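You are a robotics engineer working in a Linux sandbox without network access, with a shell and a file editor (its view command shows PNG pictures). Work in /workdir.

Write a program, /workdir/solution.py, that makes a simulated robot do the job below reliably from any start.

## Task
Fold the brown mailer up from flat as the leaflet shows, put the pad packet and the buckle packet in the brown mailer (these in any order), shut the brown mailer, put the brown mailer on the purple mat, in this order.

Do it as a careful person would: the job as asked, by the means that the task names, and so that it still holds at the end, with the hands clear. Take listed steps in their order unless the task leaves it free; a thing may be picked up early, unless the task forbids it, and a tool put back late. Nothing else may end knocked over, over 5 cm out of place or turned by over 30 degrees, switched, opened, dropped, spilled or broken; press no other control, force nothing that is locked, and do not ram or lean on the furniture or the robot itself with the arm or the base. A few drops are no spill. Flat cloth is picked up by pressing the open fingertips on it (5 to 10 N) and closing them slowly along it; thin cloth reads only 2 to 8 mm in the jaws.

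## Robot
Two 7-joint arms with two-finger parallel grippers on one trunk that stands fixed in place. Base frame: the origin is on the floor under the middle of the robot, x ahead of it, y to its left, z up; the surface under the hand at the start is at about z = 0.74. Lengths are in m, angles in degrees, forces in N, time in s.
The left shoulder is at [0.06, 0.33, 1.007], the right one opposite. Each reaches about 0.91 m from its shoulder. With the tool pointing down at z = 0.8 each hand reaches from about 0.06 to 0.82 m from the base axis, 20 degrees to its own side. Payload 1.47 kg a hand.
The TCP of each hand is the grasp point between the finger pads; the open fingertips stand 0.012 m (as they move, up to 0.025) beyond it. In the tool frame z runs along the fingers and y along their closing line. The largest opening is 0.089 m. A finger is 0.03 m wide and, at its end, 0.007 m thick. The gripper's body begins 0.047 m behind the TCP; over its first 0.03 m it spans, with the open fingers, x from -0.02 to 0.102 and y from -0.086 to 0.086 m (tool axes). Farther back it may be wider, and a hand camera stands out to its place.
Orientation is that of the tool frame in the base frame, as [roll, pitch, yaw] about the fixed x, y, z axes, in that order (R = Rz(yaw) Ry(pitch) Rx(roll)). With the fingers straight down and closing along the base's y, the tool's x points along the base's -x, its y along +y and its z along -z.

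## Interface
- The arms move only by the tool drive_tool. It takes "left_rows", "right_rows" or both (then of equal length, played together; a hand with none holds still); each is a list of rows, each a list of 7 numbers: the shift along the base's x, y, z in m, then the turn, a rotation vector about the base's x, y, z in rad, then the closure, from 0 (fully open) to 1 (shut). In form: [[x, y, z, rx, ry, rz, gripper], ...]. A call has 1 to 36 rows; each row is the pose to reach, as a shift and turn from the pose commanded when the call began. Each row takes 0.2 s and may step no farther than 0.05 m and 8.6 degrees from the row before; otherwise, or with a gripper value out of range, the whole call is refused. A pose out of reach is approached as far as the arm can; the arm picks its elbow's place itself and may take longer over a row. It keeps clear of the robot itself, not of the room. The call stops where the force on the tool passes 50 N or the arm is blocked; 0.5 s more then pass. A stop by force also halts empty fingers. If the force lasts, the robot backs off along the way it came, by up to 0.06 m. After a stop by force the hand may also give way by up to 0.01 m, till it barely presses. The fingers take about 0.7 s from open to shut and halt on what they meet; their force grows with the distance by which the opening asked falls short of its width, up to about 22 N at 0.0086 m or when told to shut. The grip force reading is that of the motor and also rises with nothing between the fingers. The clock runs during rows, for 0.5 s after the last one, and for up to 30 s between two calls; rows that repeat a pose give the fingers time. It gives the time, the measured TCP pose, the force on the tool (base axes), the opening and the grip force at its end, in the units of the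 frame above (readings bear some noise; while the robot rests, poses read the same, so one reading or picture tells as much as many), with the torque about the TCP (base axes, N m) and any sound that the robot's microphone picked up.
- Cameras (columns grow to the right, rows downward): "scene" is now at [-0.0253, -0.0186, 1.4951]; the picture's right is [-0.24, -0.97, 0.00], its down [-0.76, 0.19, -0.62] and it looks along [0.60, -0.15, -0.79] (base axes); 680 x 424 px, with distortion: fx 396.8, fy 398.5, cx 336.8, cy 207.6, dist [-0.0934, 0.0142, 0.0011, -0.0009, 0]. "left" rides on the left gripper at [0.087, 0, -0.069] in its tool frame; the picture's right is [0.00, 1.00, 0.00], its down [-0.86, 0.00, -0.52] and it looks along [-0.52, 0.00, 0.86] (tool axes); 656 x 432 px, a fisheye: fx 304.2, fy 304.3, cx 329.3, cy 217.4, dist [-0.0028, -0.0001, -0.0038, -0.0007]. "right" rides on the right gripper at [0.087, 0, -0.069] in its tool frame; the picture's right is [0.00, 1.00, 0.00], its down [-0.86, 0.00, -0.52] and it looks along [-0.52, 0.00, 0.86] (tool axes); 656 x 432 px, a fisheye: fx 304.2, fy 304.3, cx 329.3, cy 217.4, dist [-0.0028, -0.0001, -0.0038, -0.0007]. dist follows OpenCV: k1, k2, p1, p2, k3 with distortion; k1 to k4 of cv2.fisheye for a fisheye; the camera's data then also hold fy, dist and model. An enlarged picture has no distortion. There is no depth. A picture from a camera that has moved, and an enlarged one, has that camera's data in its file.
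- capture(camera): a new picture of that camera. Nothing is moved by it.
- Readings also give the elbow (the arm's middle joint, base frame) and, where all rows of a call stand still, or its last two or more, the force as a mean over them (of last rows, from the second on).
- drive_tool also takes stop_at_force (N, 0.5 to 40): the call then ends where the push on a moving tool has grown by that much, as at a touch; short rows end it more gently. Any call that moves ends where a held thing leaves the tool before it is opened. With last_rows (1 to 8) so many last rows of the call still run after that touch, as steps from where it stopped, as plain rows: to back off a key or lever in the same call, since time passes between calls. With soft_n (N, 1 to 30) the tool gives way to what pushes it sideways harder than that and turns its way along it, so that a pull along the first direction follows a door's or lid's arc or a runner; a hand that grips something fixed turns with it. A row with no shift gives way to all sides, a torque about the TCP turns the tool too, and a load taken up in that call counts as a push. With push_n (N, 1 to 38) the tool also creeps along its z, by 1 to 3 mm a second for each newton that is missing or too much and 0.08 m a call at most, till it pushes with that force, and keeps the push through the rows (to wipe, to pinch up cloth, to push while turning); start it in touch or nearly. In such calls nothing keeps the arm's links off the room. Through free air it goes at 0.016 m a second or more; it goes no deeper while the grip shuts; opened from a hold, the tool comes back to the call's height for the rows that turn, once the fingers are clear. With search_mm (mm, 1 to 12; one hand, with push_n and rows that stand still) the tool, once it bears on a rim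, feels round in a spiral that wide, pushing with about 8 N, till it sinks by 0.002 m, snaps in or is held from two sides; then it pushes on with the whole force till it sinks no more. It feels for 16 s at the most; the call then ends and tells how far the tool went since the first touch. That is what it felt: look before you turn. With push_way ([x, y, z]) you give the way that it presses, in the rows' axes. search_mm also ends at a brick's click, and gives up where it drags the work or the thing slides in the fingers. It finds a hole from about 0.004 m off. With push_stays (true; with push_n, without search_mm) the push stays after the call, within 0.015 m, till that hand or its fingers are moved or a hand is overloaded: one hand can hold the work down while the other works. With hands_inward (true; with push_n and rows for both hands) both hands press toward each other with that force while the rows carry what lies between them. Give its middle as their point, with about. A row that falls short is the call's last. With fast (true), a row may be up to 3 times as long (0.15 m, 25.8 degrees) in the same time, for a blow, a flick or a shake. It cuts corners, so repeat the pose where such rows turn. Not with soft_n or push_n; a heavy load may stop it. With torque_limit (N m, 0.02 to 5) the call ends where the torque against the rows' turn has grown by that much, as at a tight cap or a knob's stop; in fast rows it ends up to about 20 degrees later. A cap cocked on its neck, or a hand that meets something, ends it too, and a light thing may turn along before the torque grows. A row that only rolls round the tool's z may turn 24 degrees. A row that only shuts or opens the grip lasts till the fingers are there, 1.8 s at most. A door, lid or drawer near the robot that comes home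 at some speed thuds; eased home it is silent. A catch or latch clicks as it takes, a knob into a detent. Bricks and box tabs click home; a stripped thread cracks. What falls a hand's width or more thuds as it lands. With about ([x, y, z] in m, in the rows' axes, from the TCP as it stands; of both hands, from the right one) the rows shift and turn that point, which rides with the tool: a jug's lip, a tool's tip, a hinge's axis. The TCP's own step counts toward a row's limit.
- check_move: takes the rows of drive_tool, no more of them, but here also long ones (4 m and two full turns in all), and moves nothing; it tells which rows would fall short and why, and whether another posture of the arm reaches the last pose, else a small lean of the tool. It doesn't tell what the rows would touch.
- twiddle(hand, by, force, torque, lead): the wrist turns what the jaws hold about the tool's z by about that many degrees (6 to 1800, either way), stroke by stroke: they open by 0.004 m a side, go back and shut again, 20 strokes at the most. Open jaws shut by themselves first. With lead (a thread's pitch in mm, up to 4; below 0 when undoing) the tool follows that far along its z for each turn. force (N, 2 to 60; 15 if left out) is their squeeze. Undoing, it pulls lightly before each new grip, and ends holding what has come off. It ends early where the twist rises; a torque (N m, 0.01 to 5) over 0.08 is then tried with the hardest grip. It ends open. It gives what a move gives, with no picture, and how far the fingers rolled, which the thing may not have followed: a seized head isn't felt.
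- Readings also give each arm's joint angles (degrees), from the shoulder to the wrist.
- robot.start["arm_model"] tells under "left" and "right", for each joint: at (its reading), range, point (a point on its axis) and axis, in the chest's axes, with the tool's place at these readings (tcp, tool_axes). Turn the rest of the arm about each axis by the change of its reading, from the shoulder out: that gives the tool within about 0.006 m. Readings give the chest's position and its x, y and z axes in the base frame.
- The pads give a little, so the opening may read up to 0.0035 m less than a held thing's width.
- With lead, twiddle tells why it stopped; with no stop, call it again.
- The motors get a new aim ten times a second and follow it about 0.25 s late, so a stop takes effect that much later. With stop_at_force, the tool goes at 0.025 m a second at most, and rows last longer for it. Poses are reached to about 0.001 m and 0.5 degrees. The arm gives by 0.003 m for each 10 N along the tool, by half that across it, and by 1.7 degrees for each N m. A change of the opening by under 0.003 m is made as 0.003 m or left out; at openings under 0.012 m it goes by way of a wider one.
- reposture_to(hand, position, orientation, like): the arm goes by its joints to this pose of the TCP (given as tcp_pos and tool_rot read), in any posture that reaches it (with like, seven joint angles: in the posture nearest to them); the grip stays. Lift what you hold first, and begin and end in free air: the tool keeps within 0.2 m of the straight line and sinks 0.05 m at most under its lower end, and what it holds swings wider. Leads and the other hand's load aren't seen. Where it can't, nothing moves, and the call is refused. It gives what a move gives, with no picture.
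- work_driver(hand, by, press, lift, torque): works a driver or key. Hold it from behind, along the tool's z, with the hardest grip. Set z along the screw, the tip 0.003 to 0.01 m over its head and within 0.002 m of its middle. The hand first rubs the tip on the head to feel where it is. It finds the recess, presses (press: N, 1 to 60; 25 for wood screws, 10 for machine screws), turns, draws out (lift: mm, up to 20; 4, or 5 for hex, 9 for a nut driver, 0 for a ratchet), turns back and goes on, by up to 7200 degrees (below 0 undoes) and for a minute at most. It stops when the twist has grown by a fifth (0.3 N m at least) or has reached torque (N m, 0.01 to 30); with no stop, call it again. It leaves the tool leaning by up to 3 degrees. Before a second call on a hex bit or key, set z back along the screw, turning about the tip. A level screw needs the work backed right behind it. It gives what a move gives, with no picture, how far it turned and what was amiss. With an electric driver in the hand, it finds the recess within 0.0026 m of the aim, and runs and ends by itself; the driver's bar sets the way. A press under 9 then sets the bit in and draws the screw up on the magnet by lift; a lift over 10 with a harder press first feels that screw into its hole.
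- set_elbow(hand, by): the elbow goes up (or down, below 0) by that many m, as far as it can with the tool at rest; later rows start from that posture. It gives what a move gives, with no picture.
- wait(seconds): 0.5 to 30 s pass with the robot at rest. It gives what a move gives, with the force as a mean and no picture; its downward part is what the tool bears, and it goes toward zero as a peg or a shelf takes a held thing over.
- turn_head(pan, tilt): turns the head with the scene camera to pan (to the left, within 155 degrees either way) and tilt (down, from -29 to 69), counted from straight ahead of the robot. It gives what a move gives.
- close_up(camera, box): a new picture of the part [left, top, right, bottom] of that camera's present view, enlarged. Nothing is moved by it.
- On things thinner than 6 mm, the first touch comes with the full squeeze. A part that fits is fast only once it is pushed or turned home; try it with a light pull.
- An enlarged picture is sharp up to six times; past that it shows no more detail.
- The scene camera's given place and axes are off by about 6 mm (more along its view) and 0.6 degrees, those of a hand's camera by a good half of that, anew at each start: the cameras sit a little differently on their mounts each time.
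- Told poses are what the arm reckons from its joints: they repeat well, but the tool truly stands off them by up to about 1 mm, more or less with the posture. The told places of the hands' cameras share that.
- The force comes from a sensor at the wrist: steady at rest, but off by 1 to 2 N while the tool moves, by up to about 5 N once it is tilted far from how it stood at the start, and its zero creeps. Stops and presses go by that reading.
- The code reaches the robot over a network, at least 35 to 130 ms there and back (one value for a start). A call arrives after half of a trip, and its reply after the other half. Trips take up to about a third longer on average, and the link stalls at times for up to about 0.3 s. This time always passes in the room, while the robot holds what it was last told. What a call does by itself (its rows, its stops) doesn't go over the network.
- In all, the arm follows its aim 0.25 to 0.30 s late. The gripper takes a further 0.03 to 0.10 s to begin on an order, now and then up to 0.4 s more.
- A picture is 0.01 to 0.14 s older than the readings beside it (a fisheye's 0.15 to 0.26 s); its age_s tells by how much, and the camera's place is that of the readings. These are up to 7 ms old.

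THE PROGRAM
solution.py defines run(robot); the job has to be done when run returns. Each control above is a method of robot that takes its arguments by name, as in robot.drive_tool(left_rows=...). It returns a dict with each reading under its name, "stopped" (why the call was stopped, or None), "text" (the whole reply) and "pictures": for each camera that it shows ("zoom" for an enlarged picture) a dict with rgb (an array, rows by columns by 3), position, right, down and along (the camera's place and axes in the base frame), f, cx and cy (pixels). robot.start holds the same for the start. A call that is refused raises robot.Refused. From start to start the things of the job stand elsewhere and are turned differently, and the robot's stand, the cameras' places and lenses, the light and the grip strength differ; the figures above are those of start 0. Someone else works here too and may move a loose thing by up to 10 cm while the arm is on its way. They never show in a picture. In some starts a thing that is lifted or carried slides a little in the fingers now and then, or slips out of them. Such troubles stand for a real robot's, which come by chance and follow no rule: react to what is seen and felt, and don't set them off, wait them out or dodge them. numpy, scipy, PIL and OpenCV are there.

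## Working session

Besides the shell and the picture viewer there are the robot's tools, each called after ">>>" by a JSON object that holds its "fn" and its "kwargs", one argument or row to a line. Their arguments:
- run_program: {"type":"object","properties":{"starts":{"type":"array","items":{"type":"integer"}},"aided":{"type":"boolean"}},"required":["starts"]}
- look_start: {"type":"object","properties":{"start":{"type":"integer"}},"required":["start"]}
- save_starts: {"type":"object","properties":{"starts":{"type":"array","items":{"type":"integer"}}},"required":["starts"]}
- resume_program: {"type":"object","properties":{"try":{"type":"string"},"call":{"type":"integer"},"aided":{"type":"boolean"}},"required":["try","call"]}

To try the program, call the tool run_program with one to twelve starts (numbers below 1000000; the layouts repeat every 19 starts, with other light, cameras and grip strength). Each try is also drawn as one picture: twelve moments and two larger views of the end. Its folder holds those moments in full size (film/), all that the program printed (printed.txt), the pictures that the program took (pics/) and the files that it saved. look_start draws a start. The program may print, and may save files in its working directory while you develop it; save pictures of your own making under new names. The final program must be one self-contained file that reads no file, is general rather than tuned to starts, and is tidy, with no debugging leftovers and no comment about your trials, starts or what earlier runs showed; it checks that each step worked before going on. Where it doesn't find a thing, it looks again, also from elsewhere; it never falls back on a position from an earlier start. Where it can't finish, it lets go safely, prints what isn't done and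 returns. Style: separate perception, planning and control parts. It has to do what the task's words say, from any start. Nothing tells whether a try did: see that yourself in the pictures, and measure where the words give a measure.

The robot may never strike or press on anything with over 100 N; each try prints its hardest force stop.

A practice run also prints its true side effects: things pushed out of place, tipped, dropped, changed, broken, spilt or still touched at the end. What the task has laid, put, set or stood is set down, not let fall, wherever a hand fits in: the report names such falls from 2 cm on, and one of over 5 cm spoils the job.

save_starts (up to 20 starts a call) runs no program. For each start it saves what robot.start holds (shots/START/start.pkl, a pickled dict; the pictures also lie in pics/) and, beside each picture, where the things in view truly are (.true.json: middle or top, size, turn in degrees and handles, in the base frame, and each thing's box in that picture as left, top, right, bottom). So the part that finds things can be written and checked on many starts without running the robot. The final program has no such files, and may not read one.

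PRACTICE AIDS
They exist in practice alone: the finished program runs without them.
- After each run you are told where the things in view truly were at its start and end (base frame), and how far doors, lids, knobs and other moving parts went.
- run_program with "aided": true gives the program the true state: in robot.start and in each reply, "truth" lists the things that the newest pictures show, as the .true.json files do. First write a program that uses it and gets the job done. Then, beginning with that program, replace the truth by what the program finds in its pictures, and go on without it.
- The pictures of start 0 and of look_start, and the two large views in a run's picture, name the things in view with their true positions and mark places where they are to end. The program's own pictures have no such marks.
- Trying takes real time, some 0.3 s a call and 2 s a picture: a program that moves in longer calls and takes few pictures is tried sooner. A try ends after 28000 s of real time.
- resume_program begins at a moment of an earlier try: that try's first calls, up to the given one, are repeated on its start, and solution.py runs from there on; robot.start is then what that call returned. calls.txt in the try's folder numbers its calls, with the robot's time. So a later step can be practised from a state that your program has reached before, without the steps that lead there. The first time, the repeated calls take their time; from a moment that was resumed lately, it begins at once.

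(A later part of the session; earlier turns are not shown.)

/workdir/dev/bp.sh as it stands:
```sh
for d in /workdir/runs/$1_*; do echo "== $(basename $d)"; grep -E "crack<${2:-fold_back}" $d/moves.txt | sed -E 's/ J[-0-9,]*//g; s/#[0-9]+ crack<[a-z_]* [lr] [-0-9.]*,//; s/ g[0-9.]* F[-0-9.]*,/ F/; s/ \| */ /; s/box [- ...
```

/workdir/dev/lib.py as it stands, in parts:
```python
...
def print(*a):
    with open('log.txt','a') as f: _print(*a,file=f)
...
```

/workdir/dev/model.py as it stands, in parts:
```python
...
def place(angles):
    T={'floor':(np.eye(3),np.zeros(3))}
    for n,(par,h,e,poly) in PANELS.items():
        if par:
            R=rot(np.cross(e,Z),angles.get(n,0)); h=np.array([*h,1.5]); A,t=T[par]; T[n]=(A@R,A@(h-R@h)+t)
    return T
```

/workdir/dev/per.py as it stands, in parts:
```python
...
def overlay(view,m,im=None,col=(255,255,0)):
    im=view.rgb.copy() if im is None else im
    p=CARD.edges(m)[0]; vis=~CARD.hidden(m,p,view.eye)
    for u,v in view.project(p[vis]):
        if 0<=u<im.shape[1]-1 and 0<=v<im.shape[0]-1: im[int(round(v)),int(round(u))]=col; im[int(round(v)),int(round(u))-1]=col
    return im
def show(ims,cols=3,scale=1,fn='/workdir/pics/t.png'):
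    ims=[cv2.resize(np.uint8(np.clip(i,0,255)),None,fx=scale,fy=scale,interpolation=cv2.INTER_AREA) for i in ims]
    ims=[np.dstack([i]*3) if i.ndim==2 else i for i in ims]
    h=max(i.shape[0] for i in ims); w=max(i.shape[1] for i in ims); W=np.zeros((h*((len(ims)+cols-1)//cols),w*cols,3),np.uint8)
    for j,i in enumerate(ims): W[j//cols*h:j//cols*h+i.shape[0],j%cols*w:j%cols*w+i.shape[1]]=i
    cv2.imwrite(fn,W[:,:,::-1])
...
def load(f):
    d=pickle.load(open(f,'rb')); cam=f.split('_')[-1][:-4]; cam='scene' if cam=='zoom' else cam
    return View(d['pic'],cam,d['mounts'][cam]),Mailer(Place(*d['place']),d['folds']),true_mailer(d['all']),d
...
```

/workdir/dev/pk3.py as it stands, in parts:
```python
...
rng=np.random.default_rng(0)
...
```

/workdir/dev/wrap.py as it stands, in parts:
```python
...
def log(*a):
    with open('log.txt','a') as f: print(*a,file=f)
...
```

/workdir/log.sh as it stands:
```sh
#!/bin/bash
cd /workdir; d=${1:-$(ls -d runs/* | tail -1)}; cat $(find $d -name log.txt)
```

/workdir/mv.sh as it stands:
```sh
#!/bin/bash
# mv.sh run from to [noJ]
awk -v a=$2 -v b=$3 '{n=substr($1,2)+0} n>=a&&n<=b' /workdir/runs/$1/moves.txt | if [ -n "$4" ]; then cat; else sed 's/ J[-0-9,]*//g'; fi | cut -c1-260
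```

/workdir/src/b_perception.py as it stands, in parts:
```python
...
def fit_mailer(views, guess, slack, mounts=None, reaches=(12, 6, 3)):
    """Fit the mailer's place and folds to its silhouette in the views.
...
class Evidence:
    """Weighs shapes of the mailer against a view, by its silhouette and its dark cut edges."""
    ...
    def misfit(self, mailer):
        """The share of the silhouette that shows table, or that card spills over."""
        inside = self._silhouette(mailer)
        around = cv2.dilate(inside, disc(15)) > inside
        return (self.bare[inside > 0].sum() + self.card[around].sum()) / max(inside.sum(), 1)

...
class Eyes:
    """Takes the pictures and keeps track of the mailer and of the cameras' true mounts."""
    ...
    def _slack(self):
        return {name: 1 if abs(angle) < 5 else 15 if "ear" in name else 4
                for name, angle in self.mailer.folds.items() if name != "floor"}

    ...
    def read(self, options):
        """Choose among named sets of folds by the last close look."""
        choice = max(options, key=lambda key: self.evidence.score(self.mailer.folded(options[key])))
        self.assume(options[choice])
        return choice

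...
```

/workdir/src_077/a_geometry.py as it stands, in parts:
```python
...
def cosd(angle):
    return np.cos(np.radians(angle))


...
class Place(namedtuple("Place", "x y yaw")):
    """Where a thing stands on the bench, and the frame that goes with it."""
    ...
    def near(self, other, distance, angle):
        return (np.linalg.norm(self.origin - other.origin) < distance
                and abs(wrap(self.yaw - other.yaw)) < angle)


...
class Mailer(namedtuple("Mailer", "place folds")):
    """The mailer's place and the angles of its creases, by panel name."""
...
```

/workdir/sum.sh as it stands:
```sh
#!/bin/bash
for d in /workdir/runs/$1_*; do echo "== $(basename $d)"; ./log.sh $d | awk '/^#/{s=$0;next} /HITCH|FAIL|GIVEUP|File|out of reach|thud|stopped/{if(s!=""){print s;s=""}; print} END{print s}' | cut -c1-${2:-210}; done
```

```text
truly, at the end (base frame, m): brown mailer middle [0.524, -0.45, 0.743], turned -90.0 degrees; pad packet middle [0.528, -0.424, 0.753], turned -179.0 degrees; brown mailer front wall middle [0.472, -0.45, 0.772], turned to 89.3 degrees (shut 90.0, open 0.0); brown mailer tuck flap middle [0.475, -0.45, 0.771], turned to 88.3 degrees (shut 90.0, open 0.0); brown mailer lid middle [0.524, -0.45, 0.798], turned to 91.2 degrees (shut 90.0, open 0.0); brown mailer left wall top middle [0.523, -0.365, 0.8], turned to 92.9 degrees (shut 90.0, open 0.0); brown mailer left front ear middle [0.494, -0.365, 0.771], turned to 89.7 degrees (shut 90.0, open 0.0); brown mailer right wall top middle [0.524, -0.535, 0.8], turned to 92.3 degrees (shut 90.0, open 0.0); brown mailer left lid wing middle [0.524, -0.372, 0.778], turned to 88.9 degrees (shut 90.0, open 0.0); brown mailer left inner wall middle [0.523, -0.368, 0.772], turned to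 86.4 degrees (shut 90.0, open 0.0); brown mailer left outer wall middle [0.523, -0.361, 0.772], turned to 89.5 degrees (shut 90.0, open 0.0); brown mailer right lid wing middle [0.525, -0.527, 0.778], turned to 88.9 degrees (shut 90.0, open 0.0); brown mailer right inner wall middle [0.524, -0.531, 0.773], turned to 87.0 degrees (shut 90.0, open 0.0); brown mailer right outer wall middle [0.524, -0.538, 0.772], turned to 89.5 degrees (shut 90.0, open 0.0); brown mailer back wall middle [0.575, -0.45, 0.772], turned to 91.1 degrees (shut 90.0, open 0.0); lamp box middle [0.41, 0.671, 0.761], turned -3.0 degrees
truly, parts that move: brown mailer right lid wing turns from 90 (shut) to 0 (open) degrees: 0 at the start, -9.4 to 152.9 on the way, 88.9 at the end; brown mailer right back ear turns from 90 (shut) to 0 (open) degrees: 0 at the start, -70.6 to 155.7 on the way, 89.4 at the end; brown mailer lid turns from 90 (shut) to 0 (open) degrees: -0 at the start, -13.6 to 91.3 on the way, 91.2 at the end; brown mailer back wall turns from 90 (shut) to 0 (open) degrees: -0 at the start, -0 to 160.6 on the way, 91.1 at the end; brown mailer front wall turns from 90 (shut) to 0 (open) degrees: 0 at the start, 0 to 155.3 on the way, 89.3 at the end; brown mailer right outer wall turns from 90 (shut) to 0 (open) degrees: -0 at the start, -0 to 90.4 on the way, 89.5 at the end; brown mailer tuck flap turns from 90 (shut) to 0 (open) degrees: -0 at the start, -0.4 to 125.4 on the way, 88.3 at the end; brown mailer right wall top turns from 90 (shut) to 0 (open) degrees: -0 at the start, -0 to 94.2 on the way, 92.3 at the end

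start 147: the program ran to its end; ended at 865 s after 434 calls; force stops 0; side effects: none; picture: runs/078_start147/film.png
truly, at the start (base frame, m): brown mailer middle [0.576, -0.029, 0.742], turned -134.0 degrees; pad packet middle [0.738, 0.236, 0.748], turned 176.0 degrees; brown mailer inside top [0.579, -0.032, 0.744], turned -134.0 degrees; buckle packet middle [0.584, 0.221, 0.748], turned -37.0 degrees; purple mat top [0.57, -0.35, 0.742], turned -90.0 degrees; brown mailer left front ear middle [0.595, 0.103, 0.742], turned to 0.1 degrees (shut 90.0, open 0.0); brown mailer right inner wall middle [0.451, -0.158, 0.743], turned to -0.0 degrees (shut 90.0, open 0.0); brown mailer right back ear middle [0.557, -0.161, 0.743], turned to -0.0 degrees (shut 90.0, open 0.0); brown mailer right wall top middle [0.472, -0.135, 0.743], turned to -0.0 degrees (shut 90.0, open 0.0); brown mailer left inner wall middle [0.702, 0.099, 0.742], turned to 0.0 degrees (shut 90.0, open 0.0); brown mailer left wall top middle [0.68, 0.077, 0.742], turned to 0.0 degrees (shut 90.0, open 0.0); brown mailer right outer wall middle [0.494, -0.113, 0.742], turned to -0.0 degrees (shut 90.0, open 0.0); brown mailer left outer wall middle [0.658, 0.055, 0.742], turned to 0.0 degrees (shut 90.0, open 0.0); brown mailer right lid wing middle [0.622, -0.21, 0.743], turned to 0.2 degrees (shut 90.0, open 0.0); brown mailer front wall middle [0.519, 0.027, 0.742], turned to 0.0 degrees (shut 90.0, open 0.0); brown mailer right front ear middle [0.445, -0.051, 0.742], turned to -0.0 degrees (shut 90.0, open 0.0)
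truly, at the end (base frame, m): brown mailer middle [0.572, -0.35, 0.743], turned -89.0 degrees; pad packet middle [0.575, -0.326, 0.753], turned 1.0 degrees; brown mailer front wall middle [0.52, -0.351, 0.772], turned to 89.3 degrees (shut 90.0, open 0.0); brown mailer tuck flap middle [0.523, -0.351, 0.771], turned to 88.4 degrees (shut 90.0, open 0.0); brown mailer right wall top middle [0.574, -0.435, 0.8], turned to 92.7 degrees (shut 90.0, open 0.0); brown mailer right front ear middle [0.544, -0.436, 0.771], turned to 89.6 degrees (shut 90.0, open 0.0); brown mailer lid middle [0.573, -0.35, 0.798], turned to 91.2 degrees (shut 90.0, open 0.0); brown mailer right lid wing middle [0.574, -0.428, 0.778], turned to 88.9 degrees (shut 90.0, open 0.0); brown mailer right inner wall middle [0.574, -0.432, 0.773], turned to 86.6 degrees (shut 90.0, open 0.0); brown mailer right outer wall middle [0.574, -0.439, 0.772], turned to 89.5 degrees (shut 90.0, open 0.0); brown mailer left wall top middle [0.571, -0.265, 0.8], turned to 92.6 degrees (shut 90.0, open 0.0); brown mailer left front ear middle [0.542, -0.266, 0.771], turned to 89.7 degrees (shut 90.0, open 0.0); brown mailer left lid wing middle [0.572, -0.273, 0.778], turned to 88.9 degrees (shut 90.0, open 0.0); brown mailer left inner wall middle [0.571, -0.269, 0.773], turned to 86.6 degrees (shut 90.0, open 0.0); brown mailer left outer wall middle [0.571, -0.262, 0.772], turned to 89.5 degrees (shut 90.0, open 0.0); brown mailer back wall middle [0.623, -0.349, 0.772], turned to 91.1 degrees (shut 90.0, open 0.0)
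truly, parts that move: brown mailer left front ear turns from 90 (shut) to 0 (open) degrees: 0.1 at the start, -63.4 to 163 on the way, 89.7 at the end; brown mailer right inner wall turns from 90 (shut) to 0 (open) degrees: -0 at the start, -0 to 109.7 on the way, 86.6 at the end; brown mailer right back ear turns from 90 (shut) to 0 (open) degrees: -0 at the start, -74.2 to 153.8 on the way, 89.5 at the end; brown mailer right wall top turns from 90 (shut) to 0 (open) degrees: -0 at the start, -0 to 94.3 on the way, 92.7 at the end; brown mailer left inner wall turns from 90 (shut) to 0 (open) degrees: 0 at the start, 0 to 108.9 on the way, 86.6 at the end; brown mailer left wall top turns from 90 (shut) to 0 (open) degrees: 0 at the start, -0.6 to 94.4 on the way, 92.6 at the end; brown mailer right outer wall turns from 90 (shut) to 0 (open) degrees: -0 at the start, -0 to 90.5 on the way, 89.5 at the end; brown mailer left outer wall turns from 90 (shut) to 0 (open) degrees: 0 at the start, -1 to 90.5 on the way, 89.5 at the end

start 148: the program ran to its end; ended at 861 s after 429 calls; force stops 1, the hardest at 50 N; side effects: none; picture: runs/078_start148/film.png
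truly, at the start (base frame, m): brown mailer middle [0.533, -0.028, 0.741], turned -178.0 degrees; pad packet middle [0.62, 0.221, 0.748], turned -102.0 degrees; brown mailer inside top [0.533, -0.032, 0.743], turned -178.0 degrees; buckle packet middle [0.448, 0.176, 0.748], turned -33.0 degrees; purple mat top [0.52, -0.4, 0.742], turned -90.0 degrees; brown mailer tuck flap middle [0.539, -0.261, 0.741], turned to -0.0 degrees (shut 90.0, open 0.0); brown mailer right front ear middle [0.423, 0.048, 0.741], turned to -0.0 degrees (shut 90.0, open 0.0); brown mailer front wall middle [0.531, 0.052, 0.741], turned to 0.0 degrees (shut 90.0, open 0.0); brown mailer lid middle [0.537, -0.186, 0.741], turned to -0.0 degrees (shut 90.0, open 0.0); brown mailer left lid wing middle [0.634, -0.184, 0.741], turned to 0.0 degrees (shut 90.0, open 0.0); brown mailer right outer wall middle [0.416, -0.031, 0.741], turned to -0.0 degrees (shut 90.0, open 0.0); brown mailer right lid wing middle [0.439, -0.189, 0.741], turned to 0.0 degrees (shut 90.0, open 0.0); brown mailer right wall top middle [0.384, -0.032, 0.741], turned to -0.0 degrees (shut 90.0, open 0.0); brown mailer right inner wall middle [0.353, -0.033, 0.741], turned to -0.0 degrees (shut 90.0, open 0.0); brown mailer back wall middle [0.535, -0.108, 0.741], turned to -0.0 degrees (shut 90.0, open 0.0); brown mailer left front ear middle [0.638, 0.054, 0.741], turned to -0.0 degrees (shut 90.0, open 0.0)
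truly, at the end (base frame, m): brown mailer middle [0.52, -0.4, 0.743], turned -89.0 degrees; pad packet middle [0.522, -0.374, 0.753], turned -179.0 degrees; brown mailer front wall middle [0.469, -0.401, 0.772], turned to 89.3 degrees (shut 90.0, open 0.0); brown mailer tuck flap middle [0.472, -0.401, 0.771], turned to 88.3 degrees (shut 90.0, open 0.0); brown mailer lid middle [0.521, -0.4, 0.798], turned to 91.2 degrees (shut 90.0, open 0.0); brown mailer right wall top middle [0.522, -0.485, 0.8], turned to 92.5 degrees (shut 90.0, open 0.0); brown mailer right front ear middle [0.492, -0.486, 0.771], turned to 89.4 degrees (shut 90.0, open 0.0); brown mailer left wall top middle [0.519, -0.315, 0.8], turned to 93.0 degrees (shut 90.0, open 0.0); brown mailer right lid wing middle [0.523, -0.477, 0.778], turned to 88.9 degrees (shut 90.0, open 0.0); brown mailer right inner wall middle [0.522, -0.481, 0.773], turned to 86.7 degrees (shut 90.0, open 0.0); brown mailer right outer wall middle [0.522, -0.488, 0.772], turned to 89.5 degrees (shut 90.0, open 0.0); brown mailer left front ear middle [0.49, -0.315, 0.771], turned to 89.6 degrees (shut 90.0, open 0.0); brown mailer left lid wing middle [0.52, -0.323, 0.778], turned to 88.9 degrees (shut 90.0, open 0.0); brown mailer left inner wall middle [0.519, -0.319, 0.772], turned to 86.3 degrees (shut 90.0, open 0.0); brown mailer left outer wall middle [0.519, -0.311, 0.772], turned to 89.5 degrees (shut 90.0, open 0.0); brown mailer back wall middle [0.571, -0.399, 0.772], turned to 91.1 degrees (shut 90.0, open 0.0)
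truly, parts that move: brown mailer tuck flap turns from 90 (shut) to 0 (open) degrees: -0 at the start, -0.4 to 124.5 on the way, 88.3 at the end; brown mailer right front ear turns from 90 (shut) to 0 (open) degrees: -0 at the start, -58.2 to 160.9 on the way, 89.4 at the end; brown mailer front wall turns from 90 (shut) to 0 (open) degrees: 0 at the start, 0 to 154.8 on the way, 89.3 at the end; brown mailer lid turns from 90 (shut) to 0 (open) degrees: -0 at the start, -14.1 to 91.3 on the way, 91.2 at the end; brown mailer left lid wing turns from 90 (shut) to 0 (open) degrees: 0 at the start, 0 to 152.9 on the way, 88.9 at the end; brown mailer right outer wall turns from 90 (shut) to 0 (open) degrees: -0 at the start, -0 to 90.4 on the way, 89.5 at the end; brown mailer right lid wing turns from 90 (shut) to 0 (open) degrees: 0 at the start, -7.7 to 151.9 on the way, 88.9 at the end; brown mailer right wall top turns from 90 (shut) to 0 (open) degrees: -0 at the start, -0 to 94.4 on the way, 92.5 at the end

start 149: the program ran to its end; ended at 830 s after 403 calls; force stops 0; side effects: none; picture: runs/078_start149/film.png
truly, at the start (base frame, m): brown mailer middle [0.539, 0.054, 0.741], turned -46.0 degrees; pad packet middle [0.469, 0.433, 0.748], turned -47.0 degrees; brown mailer inside top [0.542, 0.057, 0.743], turned -46.0 degrees; buckle packet middle [0.477, 0.309, 0.748], turned -40.0 degrees; purple mat top [0.57, -0.3, 0.742], turned -90.0 degrees; brown mailer front wall middle [0.481, -0.001, 0.741], turned to 0.0 degrees (shut 90.0, open 0.0); brown mailer right front ear middle [0.557, -0.078, 0.741], turned to -0.0 degrees (shut 90.0, open 0.0); brown mailer left front ear middle [0.408, 0.077, 0.741], turned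 to -0.0 degrees (shut 90.0, open 0.0); brown mailer right outer wall middle [0.62, -0.03, 0.741], turned to -0.0 degrees (shut 90.0, open 0.0); brown mailer right wall top middle [0.642, -0.053, 0.741], turned to -0.0 degrees (shut 90.0, open 0.0); brown mailer left outer wall middle [0.458, 0.138, 0.741], turned to -0.0 degrees (shut 90.0, open 0.0); brown mailer right inner wall middle [0.664, -0.076, 0.741], turned to -0.0 degrees (shut 90.0, open 0.0); brown mailer back wall middle [0.597, 0.11, 0.741], turned to -0.0 degrees (shut 90.0, open 0.0); brown mailer left wall top middle [0.436, 0.161, 0.741], turned to -0.0 degrees (shut 90.0, open 0.0); brown mailer right back ear middle [0.67, 0.031, 0.741], turned to 0.0 degrees (shut 90.0, open 0.0); brown mailer left inner wall middle [0.414, 0.184, 0.741], turned to -0.0 degrees (shut 90.0, open 0.0)
truly, at the end (base frame, m): brown mailer middle [0.573, -0.301, 0.743], turned -90.0 degrees; pad packet middle [0.574, -0.274, 0.753], turned -180.0 degrees; brown mailer right wall top middle [0.573, -0.386, 0.8], turned to 92.3 degrees (shut 90.0, open 0.0); brown mailer right front ear middle [0.544, -0.386, 0.771], turned to 89.4 degrees (shut 90.0, open 0.0); brown mailer front wall middle [0.521, -0.301, 0.772], turned to 89.3 degrees (shut 90.0, open 0.0); brown mailer tuck flap middle [0.524, -0.301, 0.771], turned to 88.3 degrees (shut 90.0, open 0.0); brown mailer right lid wing middle [0.574, -0.378, 0.778], turned to 88.9 degrees (shut 90.0, open 0.0); brown mailer right outer wall middle [0.573, -0.389, 0.772], turned to 89.5 degrees (shut 90.0, open 0.0); brown mailer right inner wall middle [0.573, -0.382, 0.773], turned to 87.0 degrees (shut 90.0, open 0.0); brown mailer lid middle [0.573, -0.301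, 0.798], turned to 91.2 degrees (shut 90.0, open 0.0); brown mailer left wall top middle [0.572, -0.215, 0.8], turned to 92.7 degrees (shut 90.0, open 0.0); brown mailer left front ear middle [0.543, -0.216, 0.771], turned to 89.6 degrees (shut 90.0, open 0.0); brown mailer left lid wing middle [0.573, -0.223, 0.778], turned to 88.9 degrees (shut 90.0, open 0.0); brown mailer back wall middle [0.624, -0.3, 0.772], turned to 91.1 degrees (shut 90.0, open 0.0); brown mailer left inner wall middle [0.572, -0.219, 0.773], turned to 86.6 degrees (shut 90.0, open 0.0); brown mailer left outer wall middle [0.572, -0.212, 0.772], turned to 89.5 degrees (shut 90.0, open 0.0)
truly, parts that move: brown mailer front wall turns from 90 (shut) to 0 (open) degrees: 0 at the start, -0.1 to 155.3 on the way, 89.3 at the end; brown mailer right front ear turns from 90 (shut) to 0 (open) degrees: -0 at the start, -59.7 to 161 on the way, 89.4 at the end; brown mailer left front ear turns from 90 (shut) to 0 (open) degrees: -0 at the start, -59.7 to 162.1 on the way, 89.6 at the end; brown mailer right outer wall turns from 90 (shut) to 0 (open) degrees: -0 at the start, -0 to 90.4 on the way, 89.5 at the end; brown mailer right wall top turns from 90 (shut) to 0 (open) degrees: -0 at the start, -0 to 94.2 on the way, 92.3 at the end; brown mailer left outer wall turns from 90 (shut) to 0 (open) degrees: -0 at the start, -0.3 to 90.5 on the way, 89.5 at the end; brown mailer right inner wall turns from 90 (shut) to 0 (open) degrees: -0 at the start, -0 to 110.1 on the way, 87 at the end; brown mailer back wall turns from 90 (shut) to 0 (open) degrees: -0 at the start, -0 to 159.7 on the way, 91.1 at the end

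start 150: the program ran to its end; ended at 858 s after 427 calls; force stops 0; side effects: none; picture: runs/078_start150/film.png
truly, at the start (base frame, m): brown mailer middle [0.422, 0.023, 0.741], turned -113.0 degrees; pad packet middle [0.326, 0.305, 0.748], turned 27.0 degrees; brown mailer inside top [0.426, 0.021, 0.743], turned -113.0 degrees; buckle packet middle [0.641, 0.149, 0.748], turned -164.0 degrees; purple mat top [0.47, -0.4, 0.742], turned -90.0 degrees; brown mailer left inner wall middle [0.492, 0.189, 0.741], turned to -0.0 degrees (shut 90.0, open 0.0); brown mailer left wall top middle [0.48, 0.16, 0.741], turned to -0.0 degrees (shut 90.0, open 0.0); brown mailer left outer wall middle [0.467, 0.131, 0.741], turned to -0.0 degrees (shut 90.0, open 0.0); brown mailer left front ear middle [0.391, 0.152, 0.741], turned to -0.0 degrees (shut 90.0, open 0.0); brown mailer right back ear middle [0.453, -0.106, 0.741], turned to 0.0 degrees (shut 90.0, open 0.0); brown mailer right wall top middle [0.364, -0.114, 0.741], turned to -0.0 degrees (shut 90.0, open 0.0); brown mailer right outer wall middle [0.376, -0.085, 0.741], turned to -0.0 degrees (shut 90.0, open 0.0); brown mailer right inner wall middle [0.352, -0.143, 0.741], turned to -0.0 degrees (shut 90.0, open 0.0); brown mailer right lid wing middle [0.53, -0.129, 0.741], turned to 0.0 degrees (shut 90.0, open 0.0); brown mailer left back ear middle [0.536, 0.091, 0.741], turned to 0.0 degrees (shut 90.0, open 0.0); brown mailer back wall middle [0.496, -0.008, 0.741], turned to -0.0 degrees (shut 90.0, open 0.0)
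truly, at the end (base frame, m): brown mailer middle [0.472, -0.399, 0.743], turned -89.0 degrees; pad packet middle [0.476, -0.373, 0.753], turned -179.0 degrees; brown mailer lid middle [0.473, -0.399, 0.798], turned to 91.2 degrees (shut 90.0, open 0.0); brown mailer right wall top middle [0.474, -0.484, 0.8], turned to 92.7 degrees (shut 90.0, open 0.0); brown mailer front wall middle [0.421, -0.4, 0.772], turned to 89.3 degrees (shut 90.0, open 0.0); brown mailer tuck flap middle [0.424, -0.4, 0.771], turned to 88.3 degrees (shut 90.0, open 0.0); brown mailer right front ear middle [0.445, -0.485, 0.771], turned to 89.5 degrees (shut 90.0, open 0.0); brown mailer right lid wing middle [0.475, -0.477, 0.778], turned to 88.9 degrees (shut 90.0, open 0.0); brown mailer left wall top middle [0.471, -0.314, 0.8], turned to 93.1 degrees (shut 90.0, open 0.0); brown mailer right inner wall middle [0.474, -0.481, 0.773], turned to 86.5 degrees (shut 90.0, open 0.0); brown mailer right outer wall middle [0.474, -0.488, 0.772], turned to 89.5 degrees (shut 90.0, open 0.0); brown mailer left front ear middle [0.442, -0.315, 0.771], turned to 89.7 degrees (shut 90.0, open 0.0); brown mailer left lid wing middle [0.472, -0.322, 0.778], turned to 88.9 degrees (shut 90.0, open 0.0); brown mailer left inner wall middle [0.471, -0.318, 0.772], turned to 86.2 degrees (shut 90.0, open 0.0); brown mailer left outer wall middle [0.471, -0.311, 0.772], turned to 89.5 degrees (shut 90.0, open 0.0); brown mailer back wall middle [0.523, -0.398, 0.772], turned to 91.1 degrees (shut 90.0, open 0.0)
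truly, parts that move: brown mailer left inner wall turns from 90 (shut) to 0 (open) degrees: -0 at the start, -0 to 108.6 on the way, 86.2 at the end; brown mailer left wall top turns from 90 (shut) to 0 (open) degrees: -0 at the start, -0.6 to 94.7 on the way, 93.1 at the end; brown mailer left outer wall turns from 90 (shut) to 0 (open) degrees: -0 at the start, -0.8 to 90.5 on the way, 89.5 at the end; brown mailer left front ear turns from 90 (shut) to 0 (open) degrees: -0 at the start, -60.4 to 161.4 on the way, 89.7 at the end; brown mailer right back ear turns from 90 (shut) to 0 (open) degrees: 0 at the start, -71.9 to 158 on the way, 89.5 at the end; brown mailer right wall top turns from 90 (shut) to 0 (open) degrees: -0 at the start, -0 to 94.3 on the way, 92.7 at the end; brown mailer right outer wall turns from 90 (shut) to 0 (open) degrees: -0 at the start, -0 to 90.4 on the way, 89.5 at the end; brown mailer right inner wall turns from 90 (shut) to 0 (open) degrees: -0 at the start, -0 to 109.6 on the way, 86.5 at the end

start 151: the program ran to its end; ended at 927 s after 431 calls; force stops 0; side effects: none; picture: runs/078_start151/film.png
truly, at the start (base frame, m): brown mailer middle [0.606, -0.087, 0.741], turned 136.0 degrees; pad packet middle [0.736, 0.1, 0.748], turned 164.0 degrees; brown mailer inside top [0.603, -0.09, 0.743], turned 136.0 degrees; buckle packet middle [0.585, 0.179, 0.748], turned -152.0 degrees; purple mat top [0.57, -0.45, 0.742], turned -90.0 degrees; brown mailer right lid wing middle [0.425, -0.134, 0.741], turned to 0.0 degrees (shut 90.0, open 0.0); brown mailer tuck flap middle [0.445, -0.255, 0.741], turned to -0.0 degrees (shut 90.0, open 0.0); brown mailer lid middle [0.496, -0.201,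 0.741], turned to -0.0 degrees (shut 90.0, open 0.0); lamp box middle [0.46, 0.671, 0.761], turned -3.0 degrees; brown mailer right back ear middle [0.474, -0.069, 0.741], turned to 0.0 degrees (shut 90.0, open 0.0); brown mailer back wall middle [0.55, -0.145, 0.741], turned to -0.0 degrees (shut 90.0, open 0.0); brown mailer left lid wing middle [0.567, -0.269, 0.741], turned to 0.0 degrees (shut 90.0, open 0.0); pad box middle [0.46, 0.759, 0.756], turned -2.0 degrees; brown mailer right outer wall middle [0.521, -0.006, 0.741], turned to -0.0 degrees (shut 90.0, open 0.0); brown mailer left back ear middle [0.629, -0.218, 0.741], turned to 0.0 degrees (shut 90.0, open 0.0); brown mailer right wall top middle [0.498, 0.016, 0.741], turned to -0.0 degrees (shut 90.0, open 0.0)
truly, at the end (base frame, m): brown mailer middle [0.571, -0.45, 0.743], turned -89.0 degrees; pad packet middle [0.575, -0.424, 0.753], turned 1.0 degrees; brown mailer front wall middle [0.519, -0.451, 0.772], turned to 89.3 degrees (shut 90.0, open 0.0); brown mailer tuck flap middle [0.522, -0.451, 0.771], turned to 88.3 degrees (shut 90.0, open 0.0); brown mailer lid middle [0.572, -0.45, 0.798], turned to 91.2 degrees (shut 90.0, open 0.0); brown mailer left wall top middle [0.57, -0.365, 0.8], turned to 93.1 degrees (shut 90.0, open 0.0); brown mailer left front ear middle [0.54, -0.366, 0.771], turned to 89.6 degrees (shut 90.0, open 0.0); brown mailer right wall top middle [0.572, -0.536, 0.8], turned to 92.4 degrees (shut 90.0, open 0.0); brown mailer right front ear middle [0.543, -0.536, 0.771], turned to 89.4 degrees (shut 90.0, open 0.0); brown mailer left lid wing middle [0.571, -0.373, 0.778], turned to 88.9 degrees (shut 90.0, open 0.0); brown mailer left inner wall middle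 [0.57, -0.369, 0.772], turned to 86.2 degrees (shut 90.0, open 0.0); brown mailer left outer wall middle [0.57, -0.362, 0.772], turned to 89.5 degrees (shut 90.0, open 0.0); brown mailer right lid wing middle [0.573, -0.528, 0.778], turned to 88.9 degrees (shut 90.0, open 0.0); brown mailer right inner wall middle [0.572, -0.532, 0.773], turned to 86.8 degrees (shut 90.0, open 0.0); brown mailer right outer wall middle [0.573, -0.539, 0.772], turned to 89.5 degrees (shut 90.0, open 0.0); brown mailer left back ear middle [0.598, -0.365, 0.77], turned to 89.4 degrees (shut 90.0, open 0.0)
truly, parts that move: brown mailer right lid wing turns from 90 (shut) to 0 (open) degrees: 0 at the start, -11.8 to 152.9 on the way, 88.9 at the end; brown mailer tuck flap turns from 90 (shut) to 0 (open) degrees: -0 at the start, -0 to 125.5 on the way, 88.3 at the end; brown mailer lid turns from 90 (shut) to 0 (open) degrees: -0 at the start, -13.9 to 91.3 on the way, 91.2 at the end; brown mailer right back ear turns from 90 (shut) to 0 (open) degrees: 0 at the start, -71.9 to 155.4 on the way, 89.4 at the end; brown mailer back wall turns from 90 (shut) to 0 (open) degrees: -0 at the start, -0 to 160.9 on the way, 91.1 at the end; brown mailer left lid wing turns from 90 (shut) to 0 (open) degrees: 0 at the start, 0 to 153.3 on the way, 88.9 at the end; brown mailer right outer wall turns from 90 (shut) to 0 (open) degrees: -0 at the start, -0 to 90.4 on the way, 89.5 at the end; brown mailer left back ear turns from 90 (shut) to 0 (open) degrees: 0 at the start, -71.9 to 158.3 on the way, 89.4 at the end

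start 152: the program ran to its end; ended at 979 s after 465 calls; force stops 0; side effects: none; picture: runs/078_start152/film.png
truly, at the start (base frame, m): brown mailer middle [0.697, -0.086, 0.741], turned 92.0 degrees; pad packet middle [0.518, 0.122, 0.748], turned -80.0 degrees; brown mailer inside top [0.693, -0.086, 0.743], turned 92.0 degrees; buckle packet middle [0.478, 0.209, 0.748], turned -5.0 degrees; purple mat top [0.62, -0.45, 0.742], turned -90.0 degrees; brown mailer tuck flap middle [0.464, -0.094, 0.741], turned to -0.0 degrees (shut 90.0, open 0.0); brown mailer left lid wing middle [0.542, -0.189, 0.741], turned to 0.0 degrees (shut 90.0, open 0.0); brown mailer right lid wing middle [0.535, 0.006, 0.741], turned to 0.0 degrees (shut 90.0, open 0.0); brown mailer lid middle [0.539, -0.091, 0.741], turned to -0.0 degrees (shut 90.0, open 0.0); brown mailer right back ear middle [0.615, 0.019, 0.741], turned to 0.0 degrees (shut 90.0, open 0.0); brown mailer left back ear middle [0.623, -0.196, 0.741], turned to 0.0 degrees (shut 90.0, open 0.0); brown mailer back wall middle [0.617, -0.089, 0.741], turned to -0.0 degrees (shut 90.0, open 0.0); brown mailer right inner wall middle [0.691, 0.094, 0.741], turned to -0.0 degrees (shut 90.0, open 0.0); brown mailer right wall top middle [0.692, 0.063, 0.741], turned to -0.0 degrees (shut 90.0, open 0.0); brown mailer right outer wall middle [0.693, 0.031, 0.741], turned to -0.0 degrees (shut 90.0, open 0.0); brown mailer left outer wall middle [0.701, -0.203, 0.741], turned to -0.0 degrees (shut 90.0, open 0.0)
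truly, at the end (base frame, m): brown mailer middle [0.615, -0.44, 0.743], turned -89.0 degrees; pad packet middle [0.618, -0.413, 0.753], turned -179.0 degrees; brown mailer front wall middle [0.563, -0.44, 0.772], turned to 89.3 degrees (shut 90.0, open 0.0); brown mailer tuck flap middle [0.566, -0.44, 0.771], turned to 88.3 degrees (shut 90.0, open 0.0); brown mailer lid middle [0.615, -0.44, 0.798], turned to 91.2 degrees (shut 90.0, open 0.0); brown mailer left front ear middle [0.585, -0.355, 0.771], turned to 89.7 degrees (shut 90.0, open 0.0); brown mailer left wall top middle [0.614, -0.354, 0.8], turned to 92.7 degrees (shut 90.0, open 0.0); brown mailer right front ear middle [0.586, -0.525, 0.771], turned to 89.5 degrees (shut 90.0, open 0.0); brown mailer right wall top middle [0.616, -0.525, 0.8], turned to 92.5 degrees (shut 90.0, open 0.0); brown mailer left lid wing middle [0.615, -0.362, 0.778], turned to 88.9 degrees (shut 90.0, open 0.0); brown mailer left inner wall middle [0.614, -0.358, 0.773], turned to 86.6 degrees (shut 90.0, open 0.0); brown mailer left outer wall middle [0.614, -0.351, 0.772], turned to 89.5 degrees (shut 90.0, open 0.0); brown mailer right lid wing middle [0.617, -0.517, 0.778], turned to 88.9 degrees (shut 90.0, open 0.0); brown mailer right inner wall middle [0.616, -0.521, 0.773], turned to 86.8 degrees (shut 90.0, open 0.0); brown mailer right outer wall middle [0.616, -0.528, 0.772], turned to 89.5 degrees (shut 90.0, open 0.0); lamp box middle [0.51, 0.671, 0.761], turned -3.0 degrees
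truly, parts that move: brown mailer tuck flap turns from 90 (shut) to 0 (open) degrees: -0 at the start, -0.1 to 125.4 on the way, 88.3 at the end; brown mailer left lid wing turns from 90 (shut) to 0 (open) degrees: 0 at the start, 0 to 153.1 on the way, 88.9 at the end; brown mailer right lid wing turns from 90 (shut) to 0 (open) degrees: 0 at the start, -10.3 to 153.1 on the way, 88.9 at the end; brown mailer lid turns from 90 (shut) to 0 (open) degrees: -0 at the start, -7.1 to 91.3 on the way, 91.2 at the end; brown mailer right back ear turns from 90 (shut) to 0 (open) degrees: 0 at the start, -73.5 to 155.1 on the way, 89.5 at the end; brown mailer left back ear turns from 90 (shut) to 0 (open) degrees: 0 at the start, -73.5 to 158.7 on the way, 89.5 at the end; brown mailer back wall turns from 90 (shut) to 0 (open) degrees: -0 at the start, -0 to 161.5 on the way, 91.1 at the end; brown mailer right inner wall turns from 90 (shut) to 0 (open) degrees: -0 at the start, -1.3 to 109.6 on the way, 86.8 at the end
```

```bash
cd /workdir; for s in 133 142; do echo == $s; sed -n '/fold the front/,$p' runs/078_start$s/log.txt | cut -c1-170 | tail -32; done; ./sum.sh 078 130 | grep -v "taken in another\|END\|put the" | sed -n '/start143/,$p'
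```

```text
== 133
  #178 TRACK FAIL 0.171 err -0.4,-1.0,0.2
  #183 find -0.3,454.9,-0.2 err -1.4,0.1,0.2
  #183 HITCH the mailer is not where it was
  #184 read 0 {'back': 0, 'LBE': 0, 'RBE': 0}
  #184 track 0.006 err -0.4,-0.5,0.2
  #184 read 0 {'back': 0, 'LBE': 0, 'RBE': 0}
  #186 track 0.056 err -0.2,-0.4,0.2
  #192 TRACK FAIL 0.164 err -1.6,-1.0,0.2
  #197 find 0.7,455.2,-0.2 err -1.4,-0.2,0.3
  #197 HITCH the mailer is not where it was
  #198 read 0 {'back': 0, 'LBE': 0, 'RBE': 0}
  #198 track 0.005 err -0.5,-0.9,0.2
  #198 read 0 {'back': 0, 'LBE': 0, 'RBE': 0}
  #200 track 0.054 err -0.4,-0.9,0.2
  #206 TRACK FAIL 0.168 err -0.4,-0.9,0.2
  #211 find 0.9,455.3,-0.2 err -1.2,-0.1,0.3
  #211 HITCH the mailer is not where it was
  #212 read 0 {'back': 0, 'LBE': 0, 'RBE': 0}
  #212 track 0.005 err -0.4,-0.9,0.2
  #212 read 0 {'back': 0, 'LBE': 0, 'RBE': 0}
  #214 track 0.053 err -0.2,-0.8,0.2
  #220 TRACK FAIL 0.161 err -0.8,-0.8,-0.2
  #225 find 1.3,455.3,-0.1 err -1.2,-0.1,-0.1
  #225 HITCH the mailer is not where it was
  #226 read 0 {'back': 0, 'LBE': 0, 'RBE': 0}
  #226 track 0.005 err -0.4,-0.7,-0.2
  #226 read 0 {'back': 0, 'LBE': 0, 'RBE': 0}
  #228 track 0.054 err -0.5,-0.7,-0.2
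  #234 TRACK FAIL 0.167 err -0.5,-0.7,-0.2
  #239 find 1.2,455.2,-0.1 err -1.3,-0.2,-0.1
  #239 HITCH the mailer is not where it was
GIVEUP the mailer is not where it was
== 142
#52 t=112 real=198 fold the front wall up
  #54 track 0.003 err 0.1,-0.1,-0.2
  #60 track 0.002 err -0.0,-0.1,-0.2
  #74 track 0.002 err 0.2,-0.1,-0.2
  #76 ['crease', 'fold_front'] ['stopped in row 26 (left hand): the force on the tool passed its limit at 50 N (the readings are from after the stop); the commanded pose 
  #76 HITCH stopped in row 26 (left hand): the force on the tool passed its limit at 50 N (the readings are from after the stop); the commanded pose is now the measured o
  #85 TRACK FAIL 0.267 err 0.7,-10.0,-4.9
  #89 find -1.9,406.1,8.2 err -0.6,0.9,0.2
  #89 HITCH the mailer is not where it was
  #94 find -1.8,406.1,8.2 err -0.5,0.8,0.2
  #105 find -0.4,405.1,2.4 err -0.7,0.8,0.2
  #107 TRACK FAIL 0.158 err -0.4,0.7,0.1
  #112 find -0.4,405.1,2.3 err -0.6,0.7,0.1
  #112 HITCH the mailer is not where it was
  #114 TRACK FAIL 0.158 err -0.4,0.7,0.1
  #118 find -0.5,405.1,2.3 err -0.7,0.7,0.1
  #118 HITCH the mailer is not where it was
  #120 TRACK FAIL 0.158 err -0.5,0.8,0.1
  #124 find -0.3,405.1,2.4 err -0.6,0.7,0.1
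  #124 HITCH the mailer is not where it was
  #126 TRACK FAIL 0.157 err -0.3,0.7,0.1
  #130 find -0.4,405.1,2.4 err -0.6,0.7,0.2
  #130 HITCH the mailer is not where it was
  #132 TRACK FAIL 0.158 err -0.4,0.7,0.1
  #136 find -0.4,405.1,2.3 err -0.7,0.7,0.2
  #136 HITCH the mailer is not where it was
GIVEUP the mailer is not where it was
== 078_start143
== 078_start144
#360 t=751 real=1285 shut the lid
  #383 HITCH the lid is not shut
== 078_start145
#52 t=121 real=211 fold the front wall up
  #59 ['press', 'hold_down'] ['stopped in row 2 (left hand): the held thing left the tool; the commanded pose is now the measured 
#341 t=727 real=1307 shut the lid
  #375 HITCH the lid is not shut
== 078_start146
#362 t=734 real=1273 shut the lid
  #385 HITCH the lid is not shut
== 078_start147
  #329 HITCH the pad packet is not in the fingers
== 078_start148
#22 t=37 real=57 lay the blank out
  #52 ['lay_out'] ['stopped in row 20 (right hand): the force on the tool passed its limit at 50 N (the readings are from after th
  #52 HITCH stopped in row 20 (right hand): the force on the tool passed its limit at 50 N (the readings are from after the stop);
== 078_start149
== 078_start150
#95 t=190 real=319 fold the back wall up
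  #114 HITCH the pad lost the flap's edge
== 078_start151
== 078_start152
```

```bash
cd /workdir && cat > /tmp/a.py <<'EOF'
exec(open('/workdir/dev/per.py').read())
ims=[]
for f in ('078_start133/206_zoom','078_start142/120_zoom'):
    v,M,T,d=load(f'/workdir/runs/{f}.pkl'); E=Eyes(None); E.mailer=M; ev=Evidence(v,M)
    ft,seen=fit_mailer([v],M,E._slack()); print(f,'seen',seen,'misfit',ev.misfit(ft))
    o=v.rgb.copy(); o[ev.card]=o[ev.card]//2+np.uint8([120,0,0]); o[ev.bare]=o[ev.bare]//2+np.uint8([0,0,120])
    ims+=[v.rgb,overlay(v,ft,o)]
show(ims,4,0.58)
EOF
python3 /tmp/a.py; ./mv.sh 078_start142 75 84 J | cut -c1-200; for s in 144 145 146; do grep " lid [0-9]" runs/078_start$s/log.txt | tr '\n' ' '; grep -E "lower_lid" runs/078_start$s/moves.txt | sed -E 's/ J[-0-9,]*//g' | cut -c1-150 | sed -n 5,9p; done
```

```text
078_start133/206_zoom seen 0.5538922155688623 misfit 0.16653880697552578
078_start142/120_zoom seen 0.6098360655737705 misfit 0.1609520945886963
#75 repose<fold_front r 118.5,-83.9,103.5 g60.5 F-0.4,-0.9,0.1 J0,-29,44,158,24,41,110 | 
#76 crease<fold_front r 62.2,16.9,26.8 g61.6 F-0.4,-2.3,4.2 J-18,21,54,136,-37,33,152 | fron=142 LFE=-19 RFE=-19 box -2.2,403.6,6.9
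#77 retreat<withdraw r 63.4,8.6,114.7 g73.3 F-0.2,-0.4,0.0 J-35,-3,74,136,-0,41,125 | fron=75 LFE=-10 RFE=-10 box -1.4,405.8,8.0
#78 _wait_at<stand_aside r 254.1,-35.1,259.1 g73.3 F0.2,-0.7,0.2 J-21,-40,27,141,18,72,83 | 
#79 repose<_wait_at r 253.8,-34.3,260.2 g73.3 F-0.2,-0.1,0.0 J-106,47,136,135,-31,84,-106 | 
#80 lift<let_go l 12.5,21.7,84.0 g29.9 F0.0,-0.3,-0.7 J-50,62,75,132,-12,31,-86 | 
#81 let_go<withdraw l -169.3,7.2,119.4 g29.9 F0.0,-0.7,-0.5 J-87,61,87,140,-13,54,-96 | 
#82 _wait_at<stand_aside l -255.7,-6.8,259.4 g29.9 F0.1,-0.5,-0.5 J-105,62,108,130,-5,81,-91 | 
#83 repose<_wait_at l -255.4,-5.8,259.5 g29.9 F0.2,0.1,-0.2 J-106,47,136,134,-30,85,-106 | 
#84 repose<hold_down l -57.9,14.1,132.7 g29.9 F0.3,-0.8,-1.2 J-68,55,86,138,-5,41,-89 | 
  #381 lid 33 31.5   #402 lid 90 91.3 #370 lower_lid<shut l -39.3,-14.4,91.7 g43.6 F1.2,-1.5,3.2 | lid=49 tuck=114
#371 lower_lid<shut l -39.2,-22.9,83.3 g53.2 F-2.6,4.4,15.0 | lid=60 tuck=103
#372 lower_lid<shut l -170.1,-32.7,174.9 g47.2 F0.5,0.2,0.0 | fron=89 back=91 lid=32 tuck=73 box 1.2,456.7,3.4 pad -26.0,458.0,94.0 z11 t0 buc 41.0,46
#376 let_go<lower_lid r 170.1,-15.9,120.5 g20.0 F-0.1,-0.4,0.1 | 
#384 repose<lower_lid r 175.3,-10.2,114.0 g0.0 F-0.2,-0.5,0.2 | 
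  #373 lid 33 31.8   #394 lid 90 91.3 #362 lower_lid<shut l -39.6,-13.3,92.4 g44.8 F-1.1,-0.9,3.7 | lid=48 tuck=115
#363 lower_lid<shut l -39.0,-23.1,83.6 g53.1 F-3.7,4.0,15.4 | fron=88 lid=60 tuck=103
#364 lower_lid<shut l -170.1,-32.8,174.9 g48.8 F-0.6,-0.1,-0.2 | back=91 lid=32 tuck=72 box -2.2,447.0,4.0 pad -28.0,448.0,95.0 z12 t0 buc 38.0,453.0,
#368 let_go<lower_lid r 169.6,-15.5,120.0 g20.0 F-1.0,0.8,-0.6 | 
#376 repose<lower_lid r 174.9,-9.9,114.2 g0.0 F-1.2,0.9,-0.4 | 
  #383 lid 33 31.6   #404 lid 90 91.3 #372 lower_lid<shut l -39.1,-14.3,91.4 g43.9 F0.9,-1.5,3.6 | lid=50 tuck=114 buc 37.0,470.0,-87.0 z11 t0
#373 lower_lid<shut l -39.0,-22.4,83.8 g52.8 F-3.3,4.1,15.3 | fron=88 lid=60 tuck=102
#374 lower_lid<shut l -169.6,-32.3,175.1 g49.6 F-0.7,-0.3,-0.2 | back=91 lid=32 tuck=72 box -4.0,459.5,4.6 pad -29.0,462.0,-85.0 z11 t0 buc 36.0,467.0
#378 let_go<lower_lid r 169.8,-15.6,120.2 g19.9 F-0.1,0.4,-0.5 | 
#386 repose<lower_lid r 174.4,-9.7,114.0 g0.0 F0.1,0.5,-0.6 | 
```

View /workdir/pics/t.png

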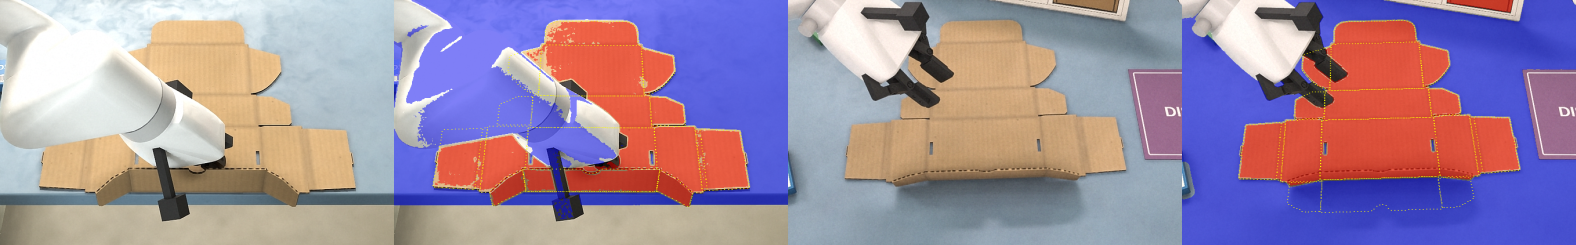

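```bash
cd /workdir; cat > /tmp/a.py <<'EOF'
exec(open('/workdir/dev/per.py').read())
import re
from multiprocessing import Pool
files=[]
for d in sorted(glob.glob('/workdir/runs/07[458]_*')):
    for l in open(d+'/log.txt'):
        m=re.match(r'  #(\d+) track',l)
        if m and glob.glob(d+'/%03d_zoom.pkl'%int(m.group(1))): files.append(d+'/%03d_zoom.pkl'%int(m.group(1)))
files=files[::7]
def one(f):
    v,M,T,d=load(f); rng=np.random.default_rng(sum(map(ord,f))); out=[]; E=Eyes(None); E.mailer=M
    base=None
    for r,t in ((0,0),(14,0),(30,0),(70,0),(20,12)):
        a=rng.choice([0,90,180,270,rng.uniform(0,360)]); P=(base or M).place; m=Mailer(Place(P.x+r*cosd(a),P.y+r*cosd(a-90),P.yaw+t),M.folds)
        ft,seen=fit_mailer([v],m,E._slack()); base=base or ft
        out.append((seen,Evidence(v,m).misfit(ft),ft.place.near(base.place,3,2)))
    return out
R=np.array(Pool(2).map(one,files)); print(len(files))
np.set_printoptions(precision=2)
print('right: lowest seen',np.sort(R[:,0,0])[:12],'highest misfit',np.sort(R[:,0,1])[-8:])
W=R[:,1:].reshape(-1,3); W=W[W[:,2]==0]; print('wrong',len(W),'highest seen',W[np.argsort(-W[:,0])[:14],:2].T)
print('wrong but accepted now',W[(W[:,0]>=.2)&(W[:,1]<=.12),:2].T)
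v=load('/workdir/runs/078_start133/206_zoom.pkl')[0]
for p in ((100,100),(230,230),(330,260),(150,200),(600,100),(620,200)): print(p,v.rgb[p[1],p[0]],round(float(v.warmth[p[1],p[0]]),2),end='; ')
EOF
time python3 /tmp/a.py
```

```text
178
right: lowest seen [0.31 0.36 0.42 0.46 0.46 0.49 0.5  0.51 0.52 0.52 0.52 0.53] highest misfit [0.12 0.14 0.14 0.15 0.15 0.15 0.15 0.15]
wrong 322 highest seen [[0.65 0.65 0.64 0.6  0.6  0.59 0.59 0.58 0.58 0.57 0.56 0.56 0.52 0.52]
 [0.07 0.07 0.06 0.13 0.13 0.17 0.17 0.17 0.17 0.09 0.07 0.04 0.15 0.17]]
wrong but accepted now [[0.56 0.37 0.38 0.5  0.24 0.31 0.41 0.41 0.35 0.49 0.57 0.38 0.34 0.27 0.39 0.23 0.25 0.24 0.56 0.27 0.33 0.38 0.65 0.4  0.41 0.65 0.4  0.64 0.48 0.5  0.49]
 [0.04 0.03 0.04 0.01 0.02 0.1  0.03 0.01 0.1  0.01 0.09 0.03 0.12 0.09 0.03 0.02 0.12 0.02 0.07 0.1  0.04 0.03 0.07 0.04 0.04 0.07 0.01 0.06 0.01 0.01 0.02]]
(100, 100) [255 255 255] -0.0; (230, 230) [186 191 188] -0.02; (330, 260) [211 218 214] -0.01; (150, 200) [227 234 232] -0.02; (600, 100) [182 202 212] -0.15; (620, 200) [174 192 203] -0.15; 
real	3m1.052s
user	4m47.949s
sys	0m1.211s
```

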